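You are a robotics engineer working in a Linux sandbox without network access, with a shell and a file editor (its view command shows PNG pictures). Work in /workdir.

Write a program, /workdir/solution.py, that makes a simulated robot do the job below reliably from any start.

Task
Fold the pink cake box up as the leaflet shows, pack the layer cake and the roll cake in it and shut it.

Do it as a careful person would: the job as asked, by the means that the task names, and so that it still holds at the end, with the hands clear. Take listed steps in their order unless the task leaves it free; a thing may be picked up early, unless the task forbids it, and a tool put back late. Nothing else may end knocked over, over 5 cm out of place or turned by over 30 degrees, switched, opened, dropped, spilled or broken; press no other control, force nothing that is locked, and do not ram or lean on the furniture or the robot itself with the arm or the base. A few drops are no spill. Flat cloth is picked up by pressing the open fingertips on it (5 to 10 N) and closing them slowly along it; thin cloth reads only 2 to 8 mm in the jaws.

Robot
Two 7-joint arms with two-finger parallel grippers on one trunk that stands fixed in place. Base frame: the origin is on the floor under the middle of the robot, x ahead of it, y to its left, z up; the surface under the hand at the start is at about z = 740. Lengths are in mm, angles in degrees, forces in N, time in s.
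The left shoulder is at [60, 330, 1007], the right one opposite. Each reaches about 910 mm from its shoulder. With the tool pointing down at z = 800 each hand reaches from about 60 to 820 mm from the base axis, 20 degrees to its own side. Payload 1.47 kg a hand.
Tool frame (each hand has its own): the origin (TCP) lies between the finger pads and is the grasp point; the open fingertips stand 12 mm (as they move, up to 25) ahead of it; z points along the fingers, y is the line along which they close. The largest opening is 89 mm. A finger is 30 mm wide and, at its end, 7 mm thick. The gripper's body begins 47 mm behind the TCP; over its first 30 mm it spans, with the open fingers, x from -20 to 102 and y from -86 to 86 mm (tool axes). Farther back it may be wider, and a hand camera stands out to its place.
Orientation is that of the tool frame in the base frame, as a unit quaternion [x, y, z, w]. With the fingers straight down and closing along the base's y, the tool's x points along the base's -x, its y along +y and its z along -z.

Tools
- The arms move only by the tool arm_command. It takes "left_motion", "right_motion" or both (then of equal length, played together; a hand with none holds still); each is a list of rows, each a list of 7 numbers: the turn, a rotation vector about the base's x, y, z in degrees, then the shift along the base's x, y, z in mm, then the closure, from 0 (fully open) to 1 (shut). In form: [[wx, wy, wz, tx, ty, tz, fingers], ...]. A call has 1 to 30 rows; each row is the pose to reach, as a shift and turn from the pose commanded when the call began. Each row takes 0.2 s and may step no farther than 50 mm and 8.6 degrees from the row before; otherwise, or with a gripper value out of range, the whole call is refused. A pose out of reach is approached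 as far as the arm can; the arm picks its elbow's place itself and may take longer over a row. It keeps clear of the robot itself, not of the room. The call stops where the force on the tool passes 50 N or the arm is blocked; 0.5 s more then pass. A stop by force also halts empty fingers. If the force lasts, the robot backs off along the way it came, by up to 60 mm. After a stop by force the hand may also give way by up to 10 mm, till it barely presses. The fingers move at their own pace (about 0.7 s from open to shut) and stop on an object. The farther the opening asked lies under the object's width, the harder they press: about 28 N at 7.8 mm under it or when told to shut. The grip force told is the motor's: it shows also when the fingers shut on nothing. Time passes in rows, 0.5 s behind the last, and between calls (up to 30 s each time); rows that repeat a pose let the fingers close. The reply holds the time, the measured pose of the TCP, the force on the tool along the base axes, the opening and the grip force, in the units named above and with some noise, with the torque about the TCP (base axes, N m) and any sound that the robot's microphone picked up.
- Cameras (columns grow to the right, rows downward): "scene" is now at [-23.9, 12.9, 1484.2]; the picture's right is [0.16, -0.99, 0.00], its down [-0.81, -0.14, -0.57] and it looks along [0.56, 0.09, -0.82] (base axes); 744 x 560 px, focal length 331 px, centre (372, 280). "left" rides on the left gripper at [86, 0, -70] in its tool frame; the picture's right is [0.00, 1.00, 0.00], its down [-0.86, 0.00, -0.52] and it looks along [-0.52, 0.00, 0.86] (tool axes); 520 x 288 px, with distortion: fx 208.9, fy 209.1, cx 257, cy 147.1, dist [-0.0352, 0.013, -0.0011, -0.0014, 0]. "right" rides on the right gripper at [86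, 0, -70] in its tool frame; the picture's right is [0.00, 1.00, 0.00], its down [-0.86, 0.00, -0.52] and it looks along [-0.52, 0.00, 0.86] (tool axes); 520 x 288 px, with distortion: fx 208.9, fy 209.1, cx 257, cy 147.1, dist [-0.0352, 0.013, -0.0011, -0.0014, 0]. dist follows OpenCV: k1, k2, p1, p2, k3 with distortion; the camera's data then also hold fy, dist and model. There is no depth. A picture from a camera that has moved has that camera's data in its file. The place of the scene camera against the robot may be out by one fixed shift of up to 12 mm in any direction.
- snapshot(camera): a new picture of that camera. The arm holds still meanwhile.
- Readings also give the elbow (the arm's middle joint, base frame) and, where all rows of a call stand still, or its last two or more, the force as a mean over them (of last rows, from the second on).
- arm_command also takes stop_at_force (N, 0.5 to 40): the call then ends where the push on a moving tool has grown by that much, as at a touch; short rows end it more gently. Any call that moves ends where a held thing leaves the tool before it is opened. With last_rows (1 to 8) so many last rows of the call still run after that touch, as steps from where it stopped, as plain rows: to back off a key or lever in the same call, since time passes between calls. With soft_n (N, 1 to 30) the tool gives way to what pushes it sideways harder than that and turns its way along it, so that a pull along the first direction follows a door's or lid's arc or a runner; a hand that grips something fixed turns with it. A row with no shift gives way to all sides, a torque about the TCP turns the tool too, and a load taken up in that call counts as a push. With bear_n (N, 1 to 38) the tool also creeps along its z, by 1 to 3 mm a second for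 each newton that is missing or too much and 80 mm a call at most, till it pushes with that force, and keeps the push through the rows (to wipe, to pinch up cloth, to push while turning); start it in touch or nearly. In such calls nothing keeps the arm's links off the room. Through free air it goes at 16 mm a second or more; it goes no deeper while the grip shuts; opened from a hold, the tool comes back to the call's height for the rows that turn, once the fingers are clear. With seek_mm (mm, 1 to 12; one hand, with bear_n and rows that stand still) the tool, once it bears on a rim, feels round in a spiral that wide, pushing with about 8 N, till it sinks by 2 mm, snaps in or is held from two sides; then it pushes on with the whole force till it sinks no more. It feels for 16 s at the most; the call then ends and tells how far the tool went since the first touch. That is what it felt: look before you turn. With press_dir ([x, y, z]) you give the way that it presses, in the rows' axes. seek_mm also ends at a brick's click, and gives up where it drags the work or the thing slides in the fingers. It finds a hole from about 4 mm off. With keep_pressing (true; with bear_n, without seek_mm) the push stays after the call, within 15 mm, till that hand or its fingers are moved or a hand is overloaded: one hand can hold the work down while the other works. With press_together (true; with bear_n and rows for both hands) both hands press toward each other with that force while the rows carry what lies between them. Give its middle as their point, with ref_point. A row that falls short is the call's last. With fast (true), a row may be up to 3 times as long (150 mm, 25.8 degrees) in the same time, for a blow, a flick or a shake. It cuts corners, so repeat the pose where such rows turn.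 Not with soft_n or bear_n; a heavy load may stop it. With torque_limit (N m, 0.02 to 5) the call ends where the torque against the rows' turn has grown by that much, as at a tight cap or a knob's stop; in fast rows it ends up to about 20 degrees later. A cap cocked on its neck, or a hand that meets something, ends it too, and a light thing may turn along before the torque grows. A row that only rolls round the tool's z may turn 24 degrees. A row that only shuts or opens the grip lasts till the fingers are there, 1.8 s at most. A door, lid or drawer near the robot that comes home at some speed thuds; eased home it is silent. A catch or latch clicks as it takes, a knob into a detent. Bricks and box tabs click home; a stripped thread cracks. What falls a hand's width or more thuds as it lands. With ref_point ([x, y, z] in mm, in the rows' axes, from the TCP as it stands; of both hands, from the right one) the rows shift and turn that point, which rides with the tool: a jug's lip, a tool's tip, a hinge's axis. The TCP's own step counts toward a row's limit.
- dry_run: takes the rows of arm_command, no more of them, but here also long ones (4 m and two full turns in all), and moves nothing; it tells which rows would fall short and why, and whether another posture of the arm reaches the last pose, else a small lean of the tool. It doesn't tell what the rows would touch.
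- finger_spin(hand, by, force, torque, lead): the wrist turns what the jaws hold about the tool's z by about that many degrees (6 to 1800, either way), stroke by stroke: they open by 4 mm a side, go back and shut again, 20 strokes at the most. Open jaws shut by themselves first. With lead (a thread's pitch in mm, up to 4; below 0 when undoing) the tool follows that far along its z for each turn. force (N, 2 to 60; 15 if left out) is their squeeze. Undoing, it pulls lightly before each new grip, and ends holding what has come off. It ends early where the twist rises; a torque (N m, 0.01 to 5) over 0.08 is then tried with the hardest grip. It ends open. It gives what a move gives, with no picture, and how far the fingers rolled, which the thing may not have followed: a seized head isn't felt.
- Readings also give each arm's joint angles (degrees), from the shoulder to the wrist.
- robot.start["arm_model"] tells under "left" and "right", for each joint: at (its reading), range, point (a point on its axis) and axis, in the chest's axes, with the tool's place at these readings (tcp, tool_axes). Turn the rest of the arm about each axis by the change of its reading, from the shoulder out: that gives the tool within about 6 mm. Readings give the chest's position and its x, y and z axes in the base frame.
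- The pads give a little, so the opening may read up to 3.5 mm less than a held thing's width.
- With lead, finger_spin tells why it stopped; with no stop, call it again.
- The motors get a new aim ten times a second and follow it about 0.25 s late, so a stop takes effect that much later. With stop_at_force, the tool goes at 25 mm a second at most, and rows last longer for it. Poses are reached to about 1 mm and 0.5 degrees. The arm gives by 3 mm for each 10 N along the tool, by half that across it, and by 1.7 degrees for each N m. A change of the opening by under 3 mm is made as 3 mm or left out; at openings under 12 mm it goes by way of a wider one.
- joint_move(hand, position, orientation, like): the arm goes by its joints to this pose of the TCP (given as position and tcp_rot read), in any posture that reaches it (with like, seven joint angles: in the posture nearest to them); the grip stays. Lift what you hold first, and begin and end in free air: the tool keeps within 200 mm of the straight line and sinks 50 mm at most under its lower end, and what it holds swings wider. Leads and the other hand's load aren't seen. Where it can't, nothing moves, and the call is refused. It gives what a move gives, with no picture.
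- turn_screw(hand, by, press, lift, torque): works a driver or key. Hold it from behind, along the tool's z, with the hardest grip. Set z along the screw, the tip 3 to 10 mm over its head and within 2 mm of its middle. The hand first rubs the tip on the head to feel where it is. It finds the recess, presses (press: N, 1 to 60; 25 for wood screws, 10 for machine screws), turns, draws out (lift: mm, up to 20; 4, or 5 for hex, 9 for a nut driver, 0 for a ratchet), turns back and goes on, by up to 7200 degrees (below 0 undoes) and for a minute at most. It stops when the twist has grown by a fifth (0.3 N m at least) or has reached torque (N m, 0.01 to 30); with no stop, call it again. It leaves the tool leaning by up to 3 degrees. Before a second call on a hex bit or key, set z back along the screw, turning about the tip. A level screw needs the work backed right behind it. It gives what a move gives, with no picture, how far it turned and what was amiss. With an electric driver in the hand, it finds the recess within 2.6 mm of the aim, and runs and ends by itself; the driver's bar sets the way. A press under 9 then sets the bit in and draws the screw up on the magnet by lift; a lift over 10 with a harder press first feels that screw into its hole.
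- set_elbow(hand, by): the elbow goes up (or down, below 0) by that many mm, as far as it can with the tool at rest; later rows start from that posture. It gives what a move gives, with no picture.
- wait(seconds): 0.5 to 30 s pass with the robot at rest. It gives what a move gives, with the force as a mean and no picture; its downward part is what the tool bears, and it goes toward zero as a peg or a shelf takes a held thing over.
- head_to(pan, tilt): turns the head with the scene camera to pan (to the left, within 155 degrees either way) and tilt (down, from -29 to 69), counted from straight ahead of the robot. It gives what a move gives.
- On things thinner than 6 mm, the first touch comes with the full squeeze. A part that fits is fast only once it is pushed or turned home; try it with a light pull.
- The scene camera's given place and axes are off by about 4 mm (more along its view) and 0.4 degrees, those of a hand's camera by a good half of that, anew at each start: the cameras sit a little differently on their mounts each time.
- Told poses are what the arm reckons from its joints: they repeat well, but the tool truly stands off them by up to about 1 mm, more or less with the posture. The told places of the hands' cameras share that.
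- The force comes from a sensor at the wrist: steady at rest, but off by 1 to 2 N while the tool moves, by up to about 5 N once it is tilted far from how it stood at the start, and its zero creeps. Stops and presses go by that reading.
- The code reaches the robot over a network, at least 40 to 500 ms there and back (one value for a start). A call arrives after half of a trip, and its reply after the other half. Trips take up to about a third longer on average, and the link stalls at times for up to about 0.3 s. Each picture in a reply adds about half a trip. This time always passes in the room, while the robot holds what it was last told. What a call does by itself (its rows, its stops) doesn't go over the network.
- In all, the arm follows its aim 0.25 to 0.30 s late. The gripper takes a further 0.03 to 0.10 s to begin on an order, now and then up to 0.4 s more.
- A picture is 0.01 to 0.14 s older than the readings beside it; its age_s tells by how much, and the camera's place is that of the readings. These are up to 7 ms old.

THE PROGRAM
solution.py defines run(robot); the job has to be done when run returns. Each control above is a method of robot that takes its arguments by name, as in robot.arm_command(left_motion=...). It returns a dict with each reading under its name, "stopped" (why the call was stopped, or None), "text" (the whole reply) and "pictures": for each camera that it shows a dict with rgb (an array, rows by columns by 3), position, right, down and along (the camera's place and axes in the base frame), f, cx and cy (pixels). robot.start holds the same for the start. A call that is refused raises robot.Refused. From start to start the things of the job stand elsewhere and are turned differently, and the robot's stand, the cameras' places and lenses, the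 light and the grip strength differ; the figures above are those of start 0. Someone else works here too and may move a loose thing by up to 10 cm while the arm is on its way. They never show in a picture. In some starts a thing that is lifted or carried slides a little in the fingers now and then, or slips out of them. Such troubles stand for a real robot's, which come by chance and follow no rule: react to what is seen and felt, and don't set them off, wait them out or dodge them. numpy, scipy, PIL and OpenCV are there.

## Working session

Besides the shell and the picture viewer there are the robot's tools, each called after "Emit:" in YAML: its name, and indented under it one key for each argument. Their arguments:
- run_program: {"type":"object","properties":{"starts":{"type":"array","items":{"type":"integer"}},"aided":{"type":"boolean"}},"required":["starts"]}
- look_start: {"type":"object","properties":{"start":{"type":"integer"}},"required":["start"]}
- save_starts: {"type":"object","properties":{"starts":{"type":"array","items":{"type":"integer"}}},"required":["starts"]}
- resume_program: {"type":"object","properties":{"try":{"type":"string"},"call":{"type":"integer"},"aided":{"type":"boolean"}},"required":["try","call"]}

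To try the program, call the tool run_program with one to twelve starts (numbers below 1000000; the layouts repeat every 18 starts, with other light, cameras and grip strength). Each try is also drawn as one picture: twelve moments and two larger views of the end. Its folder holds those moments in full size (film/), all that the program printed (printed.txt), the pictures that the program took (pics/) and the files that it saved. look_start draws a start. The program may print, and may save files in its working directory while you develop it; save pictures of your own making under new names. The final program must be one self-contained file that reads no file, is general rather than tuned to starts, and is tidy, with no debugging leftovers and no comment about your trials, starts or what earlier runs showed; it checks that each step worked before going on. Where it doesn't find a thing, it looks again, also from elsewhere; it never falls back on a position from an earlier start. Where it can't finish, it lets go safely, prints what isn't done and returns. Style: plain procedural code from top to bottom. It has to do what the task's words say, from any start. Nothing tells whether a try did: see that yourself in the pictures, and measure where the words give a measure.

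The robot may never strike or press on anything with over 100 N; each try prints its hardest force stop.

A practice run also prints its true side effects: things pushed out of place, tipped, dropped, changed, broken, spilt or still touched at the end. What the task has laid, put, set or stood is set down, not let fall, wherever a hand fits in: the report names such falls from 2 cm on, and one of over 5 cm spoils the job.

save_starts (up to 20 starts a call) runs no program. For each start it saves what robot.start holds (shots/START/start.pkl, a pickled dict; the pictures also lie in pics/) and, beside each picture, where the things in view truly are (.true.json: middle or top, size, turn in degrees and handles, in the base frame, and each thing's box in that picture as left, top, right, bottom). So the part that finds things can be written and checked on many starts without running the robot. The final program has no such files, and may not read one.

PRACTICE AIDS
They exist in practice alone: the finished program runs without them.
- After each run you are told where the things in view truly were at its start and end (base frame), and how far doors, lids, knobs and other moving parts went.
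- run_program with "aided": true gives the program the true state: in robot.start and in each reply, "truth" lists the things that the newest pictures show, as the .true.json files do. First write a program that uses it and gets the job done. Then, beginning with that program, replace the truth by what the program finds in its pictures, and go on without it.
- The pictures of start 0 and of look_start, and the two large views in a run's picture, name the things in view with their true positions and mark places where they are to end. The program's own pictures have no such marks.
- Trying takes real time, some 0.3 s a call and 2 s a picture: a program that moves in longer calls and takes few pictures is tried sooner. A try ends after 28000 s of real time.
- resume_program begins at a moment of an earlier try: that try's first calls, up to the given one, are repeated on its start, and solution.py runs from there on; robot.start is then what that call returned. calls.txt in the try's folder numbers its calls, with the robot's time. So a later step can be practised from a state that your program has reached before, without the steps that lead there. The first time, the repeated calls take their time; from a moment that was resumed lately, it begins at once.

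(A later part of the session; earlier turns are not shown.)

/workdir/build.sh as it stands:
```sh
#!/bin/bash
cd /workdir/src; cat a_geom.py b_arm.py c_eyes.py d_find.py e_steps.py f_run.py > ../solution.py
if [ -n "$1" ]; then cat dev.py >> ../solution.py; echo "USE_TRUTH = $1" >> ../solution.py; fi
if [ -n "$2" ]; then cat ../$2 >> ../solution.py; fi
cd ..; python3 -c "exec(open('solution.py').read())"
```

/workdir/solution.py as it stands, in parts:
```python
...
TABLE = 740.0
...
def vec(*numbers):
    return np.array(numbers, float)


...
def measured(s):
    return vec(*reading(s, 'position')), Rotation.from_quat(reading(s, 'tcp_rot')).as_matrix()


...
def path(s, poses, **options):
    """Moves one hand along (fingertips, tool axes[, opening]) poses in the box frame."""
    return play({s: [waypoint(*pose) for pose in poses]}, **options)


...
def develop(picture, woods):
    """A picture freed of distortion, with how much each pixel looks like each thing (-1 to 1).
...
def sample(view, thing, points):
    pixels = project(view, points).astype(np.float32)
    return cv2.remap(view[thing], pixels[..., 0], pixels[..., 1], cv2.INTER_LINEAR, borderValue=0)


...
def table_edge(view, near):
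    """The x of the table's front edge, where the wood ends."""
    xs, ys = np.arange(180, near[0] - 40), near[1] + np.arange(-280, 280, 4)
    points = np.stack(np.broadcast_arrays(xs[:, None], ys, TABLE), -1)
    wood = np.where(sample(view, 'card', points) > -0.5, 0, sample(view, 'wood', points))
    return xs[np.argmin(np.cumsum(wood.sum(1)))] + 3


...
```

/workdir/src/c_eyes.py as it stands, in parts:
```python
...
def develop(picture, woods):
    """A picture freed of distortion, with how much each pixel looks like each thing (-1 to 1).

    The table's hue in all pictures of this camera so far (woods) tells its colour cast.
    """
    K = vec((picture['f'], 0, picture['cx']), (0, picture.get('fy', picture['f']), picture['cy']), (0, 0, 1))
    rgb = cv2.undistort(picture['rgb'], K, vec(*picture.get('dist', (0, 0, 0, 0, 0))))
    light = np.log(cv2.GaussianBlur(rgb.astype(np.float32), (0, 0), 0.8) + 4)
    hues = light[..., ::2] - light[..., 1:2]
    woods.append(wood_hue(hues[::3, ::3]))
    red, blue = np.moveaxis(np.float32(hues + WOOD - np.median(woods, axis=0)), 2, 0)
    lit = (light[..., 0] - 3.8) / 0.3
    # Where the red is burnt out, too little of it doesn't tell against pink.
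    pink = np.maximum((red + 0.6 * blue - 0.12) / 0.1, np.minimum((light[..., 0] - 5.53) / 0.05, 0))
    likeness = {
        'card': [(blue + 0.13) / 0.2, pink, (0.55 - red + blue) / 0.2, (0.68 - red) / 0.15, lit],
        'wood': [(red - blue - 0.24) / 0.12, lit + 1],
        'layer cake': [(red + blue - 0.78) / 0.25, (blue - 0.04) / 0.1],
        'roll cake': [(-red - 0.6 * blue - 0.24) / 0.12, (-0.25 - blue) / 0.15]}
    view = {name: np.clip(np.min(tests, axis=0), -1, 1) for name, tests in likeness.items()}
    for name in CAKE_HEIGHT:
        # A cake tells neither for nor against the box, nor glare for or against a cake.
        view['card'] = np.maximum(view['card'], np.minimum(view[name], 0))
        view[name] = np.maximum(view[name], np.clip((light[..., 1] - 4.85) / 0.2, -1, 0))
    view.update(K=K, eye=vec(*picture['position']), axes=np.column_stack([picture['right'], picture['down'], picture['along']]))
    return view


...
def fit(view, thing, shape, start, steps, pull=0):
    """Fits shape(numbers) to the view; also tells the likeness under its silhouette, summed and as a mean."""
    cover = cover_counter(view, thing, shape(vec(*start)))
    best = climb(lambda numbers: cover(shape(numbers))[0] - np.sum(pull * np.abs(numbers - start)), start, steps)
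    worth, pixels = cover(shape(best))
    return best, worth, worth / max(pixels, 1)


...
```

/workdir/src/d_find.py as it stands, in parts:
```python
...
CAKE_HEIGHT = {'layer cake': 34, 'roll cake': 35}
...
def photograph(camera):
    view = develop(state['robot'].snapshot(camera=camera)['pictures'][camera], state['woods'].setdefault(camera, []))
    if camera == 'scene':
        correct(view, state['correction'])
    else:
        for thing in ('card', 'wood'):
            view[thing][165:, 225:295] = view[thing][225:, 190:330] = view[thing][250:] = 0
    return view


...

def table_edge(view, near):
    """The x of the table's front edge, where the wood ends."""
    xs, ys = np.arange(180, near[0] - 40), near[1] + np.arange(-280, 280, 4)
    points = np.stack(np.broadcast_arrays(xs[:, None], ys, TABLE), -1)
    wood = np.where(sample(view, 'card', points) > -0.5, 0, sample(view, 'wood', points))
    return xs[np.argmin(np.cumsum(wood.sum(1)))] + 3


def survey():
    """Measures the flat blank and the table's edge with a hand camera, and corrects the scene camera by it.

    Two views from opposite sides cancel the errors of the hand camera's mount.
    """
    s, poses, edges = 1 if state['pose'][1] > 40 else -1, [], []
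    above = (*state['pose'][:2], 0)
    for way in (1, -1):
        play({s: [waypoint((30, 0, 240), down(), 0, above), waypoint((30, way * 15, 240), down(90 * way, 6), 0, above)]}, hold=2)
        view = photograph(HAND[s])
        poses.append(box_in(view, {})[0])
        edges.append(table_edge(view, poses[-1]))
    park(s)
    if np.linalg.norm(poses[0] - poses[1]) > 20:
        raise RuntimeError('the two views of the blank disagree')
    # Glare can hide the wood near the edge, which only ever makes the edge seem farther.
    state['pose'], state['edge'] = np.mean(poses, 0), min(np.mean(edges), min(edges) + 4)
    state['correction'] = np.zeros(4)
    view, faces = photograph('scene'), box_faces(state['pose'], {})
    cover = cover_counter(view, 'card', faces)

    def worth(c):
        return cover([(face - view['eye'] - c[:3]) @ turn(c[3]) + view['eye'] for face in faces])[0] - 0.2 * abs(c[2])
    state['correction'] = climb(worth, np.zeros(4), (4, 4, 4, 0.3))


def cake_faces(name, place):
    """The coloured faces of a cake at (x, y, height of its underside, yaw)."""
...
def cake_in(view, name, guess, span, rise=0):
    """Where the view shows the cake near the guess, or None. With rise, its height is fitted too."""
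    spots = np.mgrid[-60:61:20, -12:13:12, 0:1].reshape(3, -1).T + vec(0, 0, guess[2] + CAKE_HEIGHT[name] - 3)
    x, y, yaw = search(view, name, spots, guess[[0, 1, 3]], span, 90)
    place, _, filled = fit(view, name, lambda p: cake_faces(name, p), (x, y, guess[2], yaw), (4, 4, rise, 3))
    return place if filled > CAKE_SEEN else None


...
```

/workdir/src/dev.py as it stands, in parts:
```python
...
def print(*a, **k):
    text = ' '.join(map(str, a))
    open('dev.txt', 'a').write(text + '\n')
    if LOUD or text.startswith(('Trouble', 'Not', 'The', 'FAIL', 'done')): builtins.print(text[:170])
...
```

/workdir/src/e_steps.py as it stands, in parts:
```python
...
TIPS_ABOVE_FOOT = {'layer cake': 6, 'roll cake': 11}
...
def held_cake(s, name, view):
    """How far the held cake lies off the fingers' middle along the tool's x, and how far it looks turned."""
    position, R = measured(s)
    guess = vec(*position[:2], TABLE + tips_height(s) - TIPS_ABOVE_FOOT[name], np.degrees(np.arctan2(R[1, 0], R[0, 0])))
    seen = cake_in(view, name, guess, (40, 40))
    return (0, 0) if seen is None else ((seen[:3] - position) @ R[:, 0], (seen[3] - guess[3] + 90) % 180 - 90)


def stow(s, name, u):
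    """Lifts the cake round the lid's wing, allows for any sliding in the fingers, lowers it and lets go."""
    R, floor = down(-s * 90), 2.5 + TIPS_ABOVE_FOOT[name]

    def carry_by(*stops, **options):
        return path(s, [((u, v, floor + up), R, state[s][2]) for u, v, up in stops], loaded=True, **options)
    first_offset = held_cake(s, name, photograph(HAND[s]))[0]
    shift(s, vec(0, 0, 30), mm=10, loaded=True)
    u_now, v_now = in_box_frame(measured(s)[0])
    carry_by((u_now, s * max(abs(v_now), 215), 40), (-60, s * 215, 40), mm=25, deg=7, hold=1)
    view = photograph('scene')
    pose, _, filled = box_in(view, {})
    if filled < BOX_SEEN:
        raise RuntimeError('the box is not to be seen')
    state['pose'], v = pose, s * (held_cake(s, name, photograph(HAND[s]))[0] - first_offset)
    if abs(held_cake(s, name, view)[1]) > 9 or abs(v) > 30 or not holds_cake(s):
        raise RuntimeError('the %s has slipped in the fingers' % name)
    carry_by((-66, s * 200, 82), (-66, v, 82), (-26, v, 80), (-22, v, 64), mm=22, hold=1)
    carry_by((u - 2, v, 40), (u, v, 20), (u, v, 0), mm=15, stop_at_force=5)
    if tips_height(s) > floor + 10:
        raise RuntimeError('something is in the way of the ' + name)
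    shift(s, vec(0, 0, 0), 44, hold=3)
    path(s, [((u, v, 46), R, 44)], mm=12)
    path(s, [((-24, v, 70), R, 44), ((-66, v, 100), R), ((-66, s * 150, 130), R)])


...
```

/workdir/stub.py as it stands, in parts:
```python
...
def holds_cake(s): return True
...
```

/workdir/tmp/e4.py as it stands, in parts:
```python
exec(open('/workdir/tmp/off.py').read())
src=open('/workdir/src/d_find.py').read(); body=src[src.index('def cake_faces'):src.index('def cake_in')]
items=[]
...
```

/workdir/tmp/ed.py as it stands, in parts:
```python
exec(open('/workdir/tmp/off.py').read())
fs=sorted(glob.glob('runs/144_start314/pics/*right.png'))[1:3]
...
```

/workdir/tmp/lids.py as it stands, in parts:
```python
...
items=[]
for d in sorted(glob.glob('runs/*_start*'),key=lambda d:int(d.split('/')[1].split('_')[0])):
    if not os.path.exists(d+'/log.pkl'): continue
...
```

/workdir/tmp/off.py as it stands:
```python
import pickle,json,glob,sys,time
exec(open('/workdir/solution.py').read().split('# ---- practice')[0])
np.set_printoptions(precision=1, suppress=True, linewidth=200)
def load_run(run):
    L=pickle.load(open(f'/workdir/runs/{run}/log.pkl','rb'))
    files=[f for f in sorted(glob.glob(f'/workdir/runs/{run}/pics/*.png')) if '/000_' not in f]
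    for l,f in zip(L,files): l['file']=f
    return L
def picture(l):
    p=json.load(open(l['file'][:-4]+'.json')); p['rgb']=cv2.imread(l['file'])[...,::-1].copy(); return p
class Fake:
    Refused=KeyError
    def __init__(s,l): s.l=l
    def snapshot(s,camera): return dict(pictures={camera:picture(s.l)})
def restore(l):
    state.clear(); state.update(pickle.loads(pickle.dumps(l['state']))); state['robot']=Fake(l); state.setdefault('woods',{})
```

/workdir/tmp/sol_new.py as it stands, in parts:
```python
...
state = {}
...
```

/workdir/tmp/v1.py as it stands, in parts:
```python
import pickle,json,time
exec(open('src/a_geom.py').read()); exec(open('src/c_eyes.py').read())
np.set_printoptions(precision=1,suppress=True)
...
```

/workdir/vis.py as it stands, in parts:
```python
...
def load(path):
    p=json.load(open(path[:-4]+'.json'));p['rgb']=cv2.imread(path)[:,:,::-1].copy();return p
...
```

View /workdir/tmp/m.png

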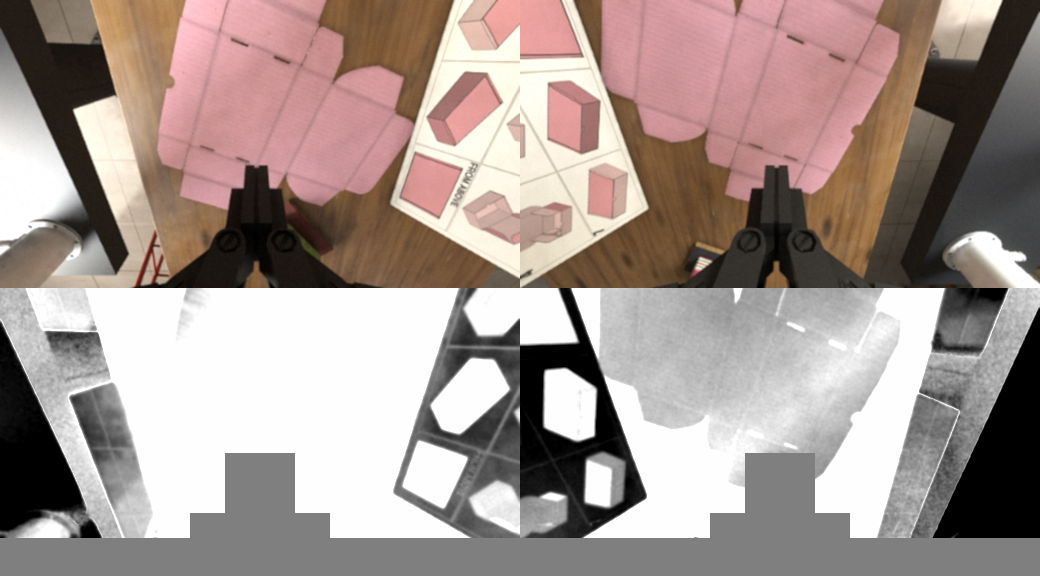

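```bash
cd /workdir; cat > tmp/ed2.py <<'EOF'
exec(open('/workdir/tmp/off.py').read().replace('/workdir/solution.py','/workdir/tmp/final_144.py'))
import os
data=[]
for d in sorted(glob.glob('runs/*_start*')):
    r=os.path.basename(d)
    if int(r[:3])<70: continue
    fs=[f for f in sorted(glob.glob(d+'/pics/*.png')) if 'scene' not in f and 0<int(os.path.basename(f)[:3])<14]
    if len(fs)<2: continue
    P=[picture(dict(file=f)) for f in fs[:2]]
    if not all(1020<p['position'][2]<1060 for p in P): continue
    near=(vec(*P[0]['position'])+P[1]['position'])/2-(30,0,0)
    data.append((r,near,P))
pickle.dump(data,open('tmp/edges.pkl','wb')); print(len(data), len({d[0][4:] for d in data}))
EOF
python3 tmp/ed2.py
cat > tmp/ed3.py <<'EOF'
exec(open('/workdir/tmp/off.py').read().replace('/workdir/solution.py','/workdir/tmp/final_144.py'))
data=pickle.load(open('tmp/edges.pkl','rb')); seen=set()
def prof(p,woods,near):
    view=develop(p,woods)
    K=view['K']; rgb=cv2.undistort(p['rgb'],K,vec(*p['dist']))
    light=np.log(cv2.GaussianBlur(rgb.astype(np.float32),(0,0),0.8)+4)
    view['warm']=light[...,0]-light[...,2]; view['lum']=light[...,1]; view['ok']=np.ones(rgb.shape[:2],np.float32)
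    view['ok'][rgb.sum(2)==0]=0
    for thing in ('card','wood','ok'):
        view[thing][165:, 225:295] = view[thing][225:, 190:330] = view[thing][250:] = 0
    old=table_edge(view,near)
    xs, ys = np.arange(175, near[0] - 30), near[1] + np.arange(-280, 280, 4)
    points = np.stack(np.broadcast_arrays(xs[:, None], ys, TABLE), -1)
    ok=(sample(view,'ok',points)>0.99)&(sample(view,'card',points)<-0.5)
    w=sample(view,'warm',points)
    k=5
    d=np.where(ok[2*k:]&ok[:-2*k],np.clip(w[2*k:]-w[:-2*k],-0.4,0.4),0).sum(1)
    return old,xs[k:-k],d
for r,near,P in data:
    if r[4:] in seen: continue
    seen.add(r[4:]); woods=[]; out=''
    for p in P:
        old,xs,d=prof(p,woods,near)
        from scipy.ndimage import uniform_filter1d
        d=uniform_filter1d(d,7); i=d.argmax(); second=d[np.abs(xs-xs[i])>14].max()
        out+=' | old %3d new %3d peak %4.1f 2nd %4.1f'%(old,xs[i],d[i],second)
    print('%-13s %2d'%(r,int(r.split('start')[1])%18),out)
EOF
python3 tmp/ed3.py | sort -k2,2n
```

```text
0 0
```

```bash
cd /workdir; python3 -c "
import json
for k in ('008','011'): print(json.load(open(f'runs/144_start314/pics/{k}_right.json'))['position'])"; sed -i 's/1020<p/1060<p/; s/\[2\]<1060/[2]<1100/' tmp/ed2.py; python3 tmp/ed2.py; python3 tmp/ed3.py | sort -k2,2n
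```

```text
[529.3, 69.4, 1084.0]
[529.3, -112.0, 1083.2]
65 52
076_start0     0  | old 302 new 302 peak 16.6 2nd  1.9 | old 300 new 301 peak 23.0 2nd  2.2
135_start198   0  | old 302 new 303 peak 19.7 2nd  1.5 | old 306 new 306 peak 23.8 2nd  0.9
144_start306   0  | old 301 new 302 peak 17.0 2nd  1.7 | old 302 new 304 peak 21.0 2nd  3.9
076_start1     1  | old 399 new 400 peak 27.7 2nd  2.1 | old 398 new 399 peak 38.1 2nd  2.0
142_start217   1  | old 401 new 403 peak 33.8 2nd  1.4 | old 398 new 398 peak 40.1 2nd  1.9
142_start235   1  | old 406 new 406 peak 26.9 2nd  1.8 | old 399 new 399 peak 37.5 2nd  0.6
144_start307   1  | old 399 new 401 peak 33.9 2nd  1.9 | old 402 new 402 peak 40.1 2nd  0.7
076_start2     2  | old 254 new 253 peak 20.2 2nd  1.9 | old 250 new 250 peak 25.3 2nd  0.9
135_start200   2  | old 249 new 251 peak 21.8 2nd  4.7 | old 254 new 254 peak 27.6 2nd  3.9
144_start308   2  | old 252 new 250 peak  8.2 2nd  2.2 | old 247 new 248 peak 21.6 2nd  0.9
083_start3     3  | old 348 new 350 peak 18.9 2nd  1.6 | old 353 new 353 peak 18.9 2nd  3.3
135_start201   3  | old 350 new 353 peak 16.9 2nd  3.5 | old 348 new 348 peak 18.1 2nd  7.2
144_start309   3  | old 352 new 350 peak 13.0 2nd  2.7 | old 352 new 351 peak 17.9 2nd  1.0
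076_start4     4  | old 399 new 396 peak 12.5 2nd  2.6 | old 400 new 398 peak 26.7 2nd  1.4
142_start220   4  | old 404 new 402 peak 23.9 2nd  2.1 | old 400 new 399 peak 37.3 2nd  0.8
142_start238   4  | old 398 new 397 peak 25.6 2nd  2.2 | old 398 new 397 peak 38.3 2nd  0.7
144_start310   4  | old 405 new 405 peak 31.1 2nd  5.7 | old 401 new 400 peak 39.7 2nd  1.8
076_start5     5  | old 299 new 299 peak 37.6 2nd  7.3 | old 303 new 303 peak 40.9 2nd  8.8
142_start221   5  | old 303 new 302 peak 24.5 2nd  1.6 | old 296 new 296 peak 38.4 2nd  0.6
142_start239   5  | old 304 new 303 peak 29.8 2nd  1.4 | old 301 new 301 peak 38.8 2nd  1.6
144_start311   5  | old 303 new 303 peak 24.9 2nd  1.5 | old 299 new 299 peak 37.2 2nd  0.9
083_start6     6  | old 349 new 350 peak 13.2 2nd  2.7 | old 352 new 354 peak 29.0 2nd  1.6
135_start204   6  | old 355 new 355 peak 32.7 2nd  2.5 | old 355 new 356 peak 39.5 2nd  1.2
144_start312   6  | old 355 new 351 peak 15.5 2nd  3.3 | old 348 new 347 peak 33.3 2nd  2.2
083_start7     7  | old 352 new 351 peak 18.8 2nd  1.7 | old 353 new 353 peak 32.7 2nd  1.3
135_start205   7  | old 347 new 345 peak 19.4 2nd  1.9 | old 353 new 353 peak 34.0 2nd  1.2
144_start313   7  | old 347 new 346 peak 20.3 2nd  1.0 | old 350 new 350 peak 32.4 2nd  1.6
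076_start8     8  | old 296 new 298 peak 27.0 2nd  2.5 | old 298 new 299 peak 37.7 2nd  3.7
135_start206   8  | old 305 new 305 peak 26.0 2nd  3.4 | old 300 new 299 peak 36.8 2nd  2.1
144_start314   8  | old 183 new 302 peak 10.4 2nd  3.1 | old 183 new 300 peak 27.8 2nd  2.2
083_start9     9  | old 247 new 249 peak 18.6 2nd  1.1 | old 247 new 247 peak 21.4 2nd  1.6
135_start207   9  | old 250 new 250 peak 16.5 2nd  1.2 | old 252 new 250 peak 21.8 2nd  0.9
144_start315   9  | old 247 new 249 peak 12.9 2nd  2.5 | old 257 new 256 peak 17.1 2nd  2.1
083_start10   10  | old 298 new 299 peak 26.1 2nd  2.7 | old 301 new 301 peak 32.6 2nd  2.5
142_start226  10  | old 300 new 301 peak 21.9 2nd  2.9 | old 301 new 301 peak 30.3 2nd  2.3
142_start244  10  | old 303 new 302 peak 25.3 2nd  2.7 | old 301 new 301 peak 29.6 2nd  1.2
083_start11   11  | old 260 new 255 peak 16.8 2nd  2.9 | old 255 new 252 peak 32.0 2nd  1.6
135_start209  11  | old 251 new 251 peak 31.2 2nd  2.4 | old 251 new 251 peak 37.4 2nd  1.5
083_start12   12  | old 303 new 300 peak 20.7 2nd  2.7 | old 305 new 305 peak 35.7 2nd  0.7
135_start210  12  | old 299 new 300 peak 16.3 2nd  2.7 | old 309 new 310 peak 32.0 2nd 16.9
083_start13   13  | old 298 new 298 peak 24.7 2nd  1.1 | old 301 new 301 peak 31.7 2nd  0.6
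135_start211  13  | old 301 new 300 peak 22.0 2nd  1.5 | old 302 new 303 peak 30.3 2nd  4.6
083_start14   14  | old 352 new 347 peak 20.7 2nd  2.7 | old 354 new 352 peak 36.7 2nd  0.8
135_start212  14  | old 346 new 348 peak 27.7 2nd  2.3 | old 354 new 354 peak 39.0 2nd  1.3
083_start15   15  | old 249 new 254 peak 24.0 2nd  2.1 | old 251 new 251 peak 32.7 2nd  1.6
135_start213  15  | old 248 new 250 peak 33.6 2nd  4.3 | old 250 new 250 peak 33.2 2nd  4.7
083_start16   16  | old 347 new 347 peak 16.1 2nd  3.4 | old 347 new 347 peak 30.3 2nd  1.7
142_start232  16  | old 352 new 354 peak 19.3 2nd  3.0 | old 348 new 350 peak 32.7 2nd  1.5
142_start250  16  | old 354 new 356 peak 19.5 2nd  3.0 | old 353 new 355 peak 35.1 2nd  2.2
121_start17   17  | old 353 new 351 peak 24.9 2nd  1.3 | old 356 new 355 peak 33.5 2nd  4.2
142_start233  17  | old 350 new 349 peak 22.7 2nd  1.1 | old 350 new 349 peak 32.5 2nd  1.8
142_start251  17  | old 349 new 349 peak 17.5 2nd  1.3 | old 350 new 350 peak 29.3 2nd  1.1
```

```bash
cd /workdir; python3 - <<'EOF'
p='src/c_eyes.py'; s=open(p).read()
old="        'wood': [(red - blue - 0.24) / 0.12, lit + 1],\n"
assert old in s; s=s.replace(old,'')
old="    view.update(K=K, eye=vec(*picture['position']), axes=np.column_stack([picture['right'], picture['down'], picture['along']]))\n"
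new="""    view.update(warmth=red - blue, K=K, eye=vec(*picture['position']),
                axes=np.column_stack([picture['right'], picture['down'], picture['along']]))
"""
assert old in s; s=s.replace(old,new); open(p,'w').write(s)
p='src/d_find.py'; s=open(p).read()
old="""        for thing in ('card', 'wood'):
            view[thing][165:, 225:295] = view[thing][225:, 190:330] = view[thing][250:] = 0
"""
new="""        view['card'][165:, 225:295] = view['card'][225:, 190:330] = view['card'][250:] = 0  # The hand itself.
"""
assert old in s; s=s.replace(old,new)
old=s[s.index('def table_edge'):s.index('def survey')]
new='''def table_edge(view, near):
    """The x of the table's front edge: where the colour turns warmer all along a line, from floor to wood."""
    xs, ys = np.arange(175, near[0] - 30), near[1] + np.arange(-280, 280, 4)
    points = np.stack(np.broadcast_arrays(xs[:, None], ys, TABLE), -1)
    warmth = np.where(sample(view, 'card', points) < -0.5, sample(view, 'warmth', points), np.nan)
    steps = np.nansum(np.clip(warmth[10:] - warmth[:-10], -0.4, 0.4), axis=1)
    return xs[5 + np.argmax(np.convolve(steps, np.ones(7), 'same'))]


'''
s=s.replace(old,new)
old="""    if np.linalg.norm(poses[0] - poses[1]) > 20:
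        raise RuntimeError('the two views of the blank disagree')
"""
new="""    if np.linalg.norm(poses[0] - poses[1]) > 20 or np.ptp(edges) > 60:
        raise RuntimeError('the two views disagree')
"""
assert old in s; s=s.replace(old,new)
open(p,'w').write(s)
EOF
./build.sh; cat > tmp/ed4.py <<'EOF'
exec(open('/workdir/tmp/off.py').read())
data=pickle.load(open('tmp/edges.pkl','rb')); out=[]
class F:
    def snapshot(s,camera): return dict(pictures={camera:s.p})
for r,near,P in data:
    state.update(robot=F(),woods={}); e=[]
    for p in P:
        state['robot'].p=p; e.append(table_edge(photograph('left'),near))
    edge=min(np.mean(e),min(e)+4); out.append((edge+25)%50-25)
print(np.round(np.sort(out),1).tolist())
EOF
python3 tmp/ed4.py; ls runs/144_start306/pics | grep png | tr '\n' ' ' | cut -c330-
```

```text
[-8.0, -3.0, -3.0, -3.0, -3.0, -2.5, -2.0, -2.0, -2.0, -1.5, -1.0, -1.0, -1.0, -1.0, -1.0, -0.5, -0.5, -0.5, -0.5, -0.5, 0.0, 0.0, 0.0, 0.0, 0.5, 0.5, 0.5, 0.5, 1.0, 1.0, 1.0, 1.0, 1.0, 1.0, 1.0, 1.5, 1.5, 1.5, 1.5, 1.5, 1.5, 1.5, 1.5, 1.5, 2.0, 2.0, 2.0, 2.0, 2.0, 2.5, 2.5, 2.5, 2.5, 2.5, 2.5, 2.5, 2.5, 3.0, 3.0, 3.5, 3.5, 4.0, 4.5, 5.5, 5.5]
ng 221_scene.png 231_scene.png 234_scene.png 236_left.png 238_left.png 247_left.png 250_scene.png 251_left.png 263_scene.png 264_scene.png 265_scene.png 267_left.png 269_left.png 278_left.png 281_scene.png 282_left.png 292_scene.png 293_scene.png 304_scene.png 305_scene.png 308_scene.png 310_right.png 312_right.png 321_right.png 324_scene.png 325_right.png 335_scene.png 336_scene.png 356_scene.png 358_left.png 360_scene.png 
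```

```bash
cd /workdir; python3 - <<'EOF'
import cv2,numpy as np
d='runs/144_start306/pics/'
a=np.hstack([cv2.imread(d+k+'.png') for k in ('247_left','251_left')])
b=np.hstack([cv2.resize(cv2.imread(d+k+'.png')[190:334,170:430],None,fx=2,fy=2) for k in ('250_scene','263_scene')])
cv2.imwrite('tmp/m.png',np.vstack([a,b]))
EOF
sed -n '240,264p' runs/144_start306/calls.txt | tr '\n' ';'
```

```text
240 650.5 s arm_command;241 652.9 s arm_command;242 654.1 s wait;243 655.4 s wait;244 656.6 s wait;245 656.9 s snapshot;246 658.8 s arm_command;247 660.1 s arm_command;248 660.4 s snapshot;249 661.1 s snapshot;250 662.6 s wait;251 663.9 s wait;252 665.1 s wait;253 669.3 s arm_command;254 672.7 s arm_command;255 674.3 s arm_command;256 675.9 s arm_command;257 678.0 s arm_command;258 682.0 s arm_command;259 682.4 s snapshot;260 683.0 s snapshot;261 688.6 s arm_command;262 690.3 s arm_command;263 692.2 s arm_command;264 695.1 s arm_command;
```

View /workdir/tmp/m.png

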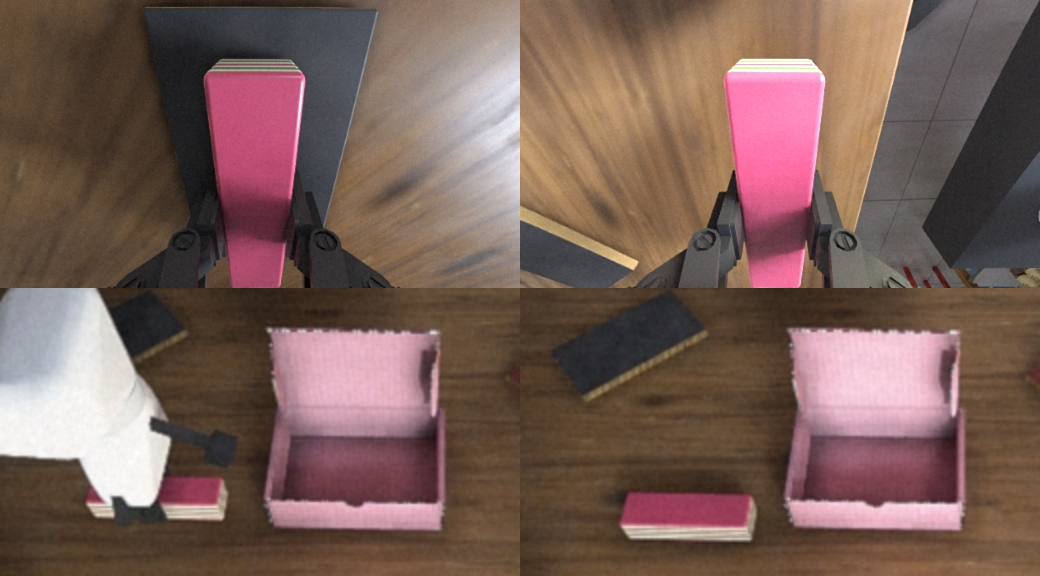

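```bash
cd /workdir; cat > tmp/iou.py <<'EOF'
exec(open('/workdir/tmp/off.py').read())
import os
res=[]
for d in sorted(glob.glob('runs/13[5-9]_*')+glob.glob('runs/14*')):
    fs=sorted(glob.glob(d+'/pics/*.png')); num=[int(os.path.basename(f)[:3]) for f in fs]; cam=[f[:-4].split('_')[-1] for f in fs]
    for i in range(len(fs)-2):
        if num[i]>200 and cam[i]==cam[i+2]!='scene' and cam[i+1]=='scene' and num[i+2]==num[i+1]+1 and num[i+1]-num[i]<=7:
            woods=[]
            for f in [f for f in fs[:i] if f.endswith(cam[i]+'.png')][-3:]: develop(picture(dict(file=f)),woods)
            name='layer cake' if cam[i]=='left' else 'roll cake'
            a,b=[develop(picture(dict(file=f)),woods)[name] for f in (fs[i],fs[i+2])]
            A,B=a>0,b>0
            both=np.sum((a>0.3)&(b>-0.3))+np.sum((b>0.3)&(a>-0.3))
            res.append((name,(A&B).sum()/(A|B).sum(),both/(np.sum(a>0.3)+np.sum(b>0.3)),d[5:],num[i],A.sum(),B.sum()))
for n in CAKE_HEIGHT:
    R=sorted(r for r in res if r[0]==n); print(n,len(R))
    for r in R[:11]: print('  %.2f %.2f'%r[1:3],*r[3:])
    print('  median %.2f'%R[len(R)//2][1])
EOF
python3 tmp/iou.py
```

```text
layer cake 38
  0.62 0.99 135_start211 263 11088 11327
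  0.62 0.97 144_start308 262 11241 16330
  0.69 0.98 142_start238 255 10343 14152
  0.71 0.95 142_start220 246 11293 14782
  0.71 0.98 135_start200 262 10846 13112
  0.75 0.92 135_start204 254 15329 11628
  0.76 0.94 142_start235 244 15495 11878
  0.76 0.94 135_start198 246 15671 11871
  0.77 0.97 142_start239 247 15753 12124
  0.78 0.94 144_start307 253 14808 12007
  0.79 0.95 135_start201 264 15303 12844
  median 0.84
roll cake 37
  0.60 0.94 141_start201 346 18358 12821
  0.73 0.92 142_start250 322 17846 14049
  0.84 0.97 144_start306 321 16258 15720
  0.85 0.94 135_start210 347 17119 16188
  0.87 0.99 135_start198 292 16122 15241
  0.87 0.95 144_start311 289 17938 16845
  0.87 0.97 144_start308 304 17586 16256
  0.87 0.95 142_start221 298 17760 16675
  0.88 0.99 144_start309 306 16863 15883
  0.89 0.96 135_start207 291 17174 16338
  0.89 0.96 144_start315 287 16091 15246
  median 0.91
```

```bash
cd /workdir; cat > tmp/iou2.py <<'EOF'
exec(open('/workdir/tmp/off.py').read())
import os
res=[]
for d in sorted(glob.glob('runs/13[5-9]_*')+glob.glob('runs/14*')):
    fs=sorted(glob.glob(d+'/pics/*.png')); num=[int(os.path.basename(f)[:3]) for f in fs]; cam=[f[:-4].split('_')[-1] for f in fs]
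    for i in range(len(fs)-1):
        if num[i]>200 and i and cam[i-1]==cam[i+1]!='scene' and cam[i]=='scene' and num[i+1]==num[i]+1 and num[i]-num[i-1]<=7:
            woods=[]
            for f in [f for f in fs[:i] if f.endswith('scene.png')][-4:]: develop(picture(dict(file=f)),woods)
            name='layer cake' if cam[i+1]=='left' else 'roll cake'
            view=develop(picture(dict(file=fs[i])),woods)
            h=picture(dict(file=fs[i+1])); y=vec(*h['right']); z=vec(0,0,-1); x=np.cross(y,z)
            tcp=vec(*h['position'])-86*x+70*z
            guess=vec(*tcp[:2],TABLE+42.5,np.degrees(np.arctan2(x[1],x[0])))
            out=[]
            for pull in (0,1,2,4):
                p,w,f=fit(view,name,lambda p:cake_faces(name,p),guess,(4,4,0,3),vec(0,0,0,pull))
                out.append((round(p[3]-guess[3]),round(w),round(f,2)))
            s=cake_in(view,name,guess,(40,40))
            res.append((name,abs(out[0][0]),d[5:],num[i],None if s is None else round((s[3]-guess[3]+90)%180-90),out))
for n in CAKE_HEIGHT:
    R=sorted((r for r in res if r[0]==n),key=lambda r:-max(r[1],abs(r[4] or 0))); print(n,len(R),sum(r[4] is not None for r in R))
    for r in R[:8]: print('  ',*r[2:])
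    for r in R[8:]:
        if n=='layer cake' and r[4] is not None: print('  ',*r[2:])
EOF
python3 tmp/iou2.py | sed 's/np.float64//g' | cut -c1-150
```

```text
layer cake 38 6
   144_start307 256 None [(-32, 23, 0.04), (-18, 12, 0.02), (-12, 1, 0.0), (-7, -11, -0.02)]
   135_start206 262 None [(-18, 78, 0.12), (-10, 73, 0.11), (-8, 73, 0.11), (-3, 58, 0.09)]
   135_start204 260 None [(-16, 115, 0.13), (-16, 116, 0.13), (-15, 113, 0.12), (-13, 106, 0.12)]
   144_start306 250 -16 [(-16, 228, 0.2), (-14, 227, 0.2), (-10, 223, 0.19), (-6, 215, 0.19)]
   135_start198 252 None [(-15, 75, 0.12), (-9, 67, 0.1), (-9, 67, 0.1), (-3, 46, 0.07)]
   135_start201 270 None [(-13, 103, 0.14), (-8, 103, 0.14), (-8, 103, 0.14), (-1, 66, 0.09)]
   142_start238 259 None [(-13, 75, 0.11), (-9, 78, 0.12), (-7, 77, 0.12), (-2, 56, 0.08)]
   135_start212 249 None [(-12, 127, 0.15), (-9, 127, 0.15), (-7, 124, 0.14), (-7, 122, 0.14)]
   135_start210 263 -8 [(-8, 229, 0.22), (-6, 228, 0.22), (-7, 228, 0.22), (-5, 226, 0.22)]
   142_start226 246 -8 [(-8, 173, 0.2), (-8, 173, 0.2), (-6, 171, 0.2), (-1, 158, 0.18)]
   144_start312 256 -8 [(-8, 211, 0.21), (-7, 208, 0.2), (-7, 208, 0.2), (0, 181, 0.17)]
   142_start232 266 -6 [(-6, 158, 0.21), (-6, 158, 0.21), (-6, 157, 0.2), (-1, 143, 0.18)]
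   144_start308 265 -6 [(-6, 220, 0.24), (-6, 219, 0.23), (-4, 216, 0.23), (-2, 211, 0.23)]
roll cake 37 37
   141_start201 349 -17 [(-17, 249, 0.29), (-17, 249, 0.29), (-17, 249, 0.29), (-17, 249, 0.29)]
   142_start250 329 14 [(14, 379, 0.41), (14, 379, 0.41), (13, 379, 0.42), (13, 379, 0.42)]
   135_start213 298 2 [(2, 334, 0.42), (2, 334, 0.42), (0, 333, 0.43), (0, 332, 0.42)]
   142_start226 294 2 [(2, 417, 0.42), (2, 417, 0.42), (0, 415, 0.42), (0, 415, 0.42)]
   135_start198 298 1 [(1, 379, 0.51), (1, 379, 0.51), (1, 379, 0.51), (0, 377, 0.5)]
   135_start205 323 1 [(1, 467, 0.47), (0, 467, 0.47), (0, 467, 0.47), (0, 465, 0.48)]
   135_start210 353 1 [(1, 521, 0.43), (1, 521, 0.43), (0, 521, 0.43), (0, 521, 0.43)]
   135_start211 352 1 [(1, 401, 0.44), (1, 401, 0.43), (1, 401, 0.43), (1, 401, 0.43)]
```

```bash
cd /workdir; cat > tmp/iou3.py <<'EOF'
exec(open('/workdir/tmp/off.py').read())
import os
res=[]
for d in sorted(glob.glob('runs/13[5-9]_*')+glob.glob('runs/14*')):
    fs=sorted(glob.glob(d+'/pics/*.png')); num=[int(os.path.basename(f)[:3]) for f in fs]; cam=[f[:-4].split('_')[-1] for f in fs]
    for i in range(len(fs)-1):
        if num[i]>200 and i and cam[i-1]==cam[i+1]!='scene' and cam[i]=='scene' and num[i+1]==num[i]+1 and num[i]-num[i-1]<=7:
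            woods=[]
            for f in [f for f in fs[:i-1] if f.endswith(cam[i+1]+'.png')][-4:]: develop(picture(dict(file=f)),woods)
            name='layer cake' if cam[i+1]=='left' else 'roll cake'; got=[]
            for f in (fs[i-1],fs[i+1]):
                h=picture(dict(file=f)); view=develop(h,woods)
                y=vec(*h['right']); z=vec(0,0,-1); x=np.cross(y,z); tcp=vec(*h['position'])-86*x+70*z
                guess=vec(*tcp[:2],tcp[2]-24-TIPS_ABOVE_FOOT[name],np.degrees(np.arctan2(x[1],x[0])))
                p=cake_in(view,name,guess,(40,40),3)
                got.append(vec((p[:3]-tcp)@x,p[2]-guess[2]) if p is not None else vec(99,99))
            res.append((name,d[5:],num[i],got[0],got[1]-got[0]))
for n in CAKE_HEIGHT:
    R=sorted((r for r in res if r[0]==n),key=lambda r:-abs(r[4][1])); print(n,len(R))
    for r in R[:7]: print('  ',*r[1:])
EOF
python3 tmp/iou3.py
```

```text
layer cake 38
   135_start211 269 [ -2.8 -11.8] [101.8 110.8]
   135_start212 249 [ -1.6 -12.2] [-2.6 -8.8]
   135_start201 270 [ -4.9 -12.7] [-0.6 -8.4]
   135_start198 252 [ -1.6 -16.3] [-2.2 -7.5]
   135_start204 260 [ -1.4 -18.6] [-0.8 -5.6]
   139_start201 275 [ -8.5 -14.2] [ 0.5 -4.3]
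   142_start217 250 [ -4.1 -19.6] [-1.  -3.1]
roll cake 37
   142_start251 296 [-0.5 -2.1] [-0.7 11.2]
   141_start201 349 [-0.1  2.2] [0.4 6.9]
   142_start226 294 [-0.2 -1.7] [-1.8 -6.1]
   142_start235 307 [-0.9 -9. ] [-1.7  4. ]
   144_start309 309 [-1.8 -3.6] [-1.   3.4]
   142_start250 329 [ 0.4 -2.1] [1.2 3.1]
   144_start313 309 [0.6 1.9] [-3.   2.9]
```

```bash
cd /workdir; python3 - <<'EOF'
p='src/e_steps.py'; s=open(p).read()
old="""    if abs(held_cake(s, name, view)[1]) > 9 or abs(v) > 30 or not holds_cake(s):
"""
new="""    # The roll's light grip may let it pivot; seen from the head it then looks turned.
    droops = name == 'roll cake' and abs(held_cake(s, name, view)[1]) > 7
    if droops or abs(v) > 30 or not holds_cake(s):
"""
assert old in s; open(p,'w').write(s.replace(old,new))
EOF
./build.sh; python3 stub.py 3 2>&1 | tail -2; ./build.sh False
```

```text
The box is folded, packed and shut.
722.2000000000007 [(1, 'layer cake', array([-0.1,  1. ,  0. ]), 52)]
```

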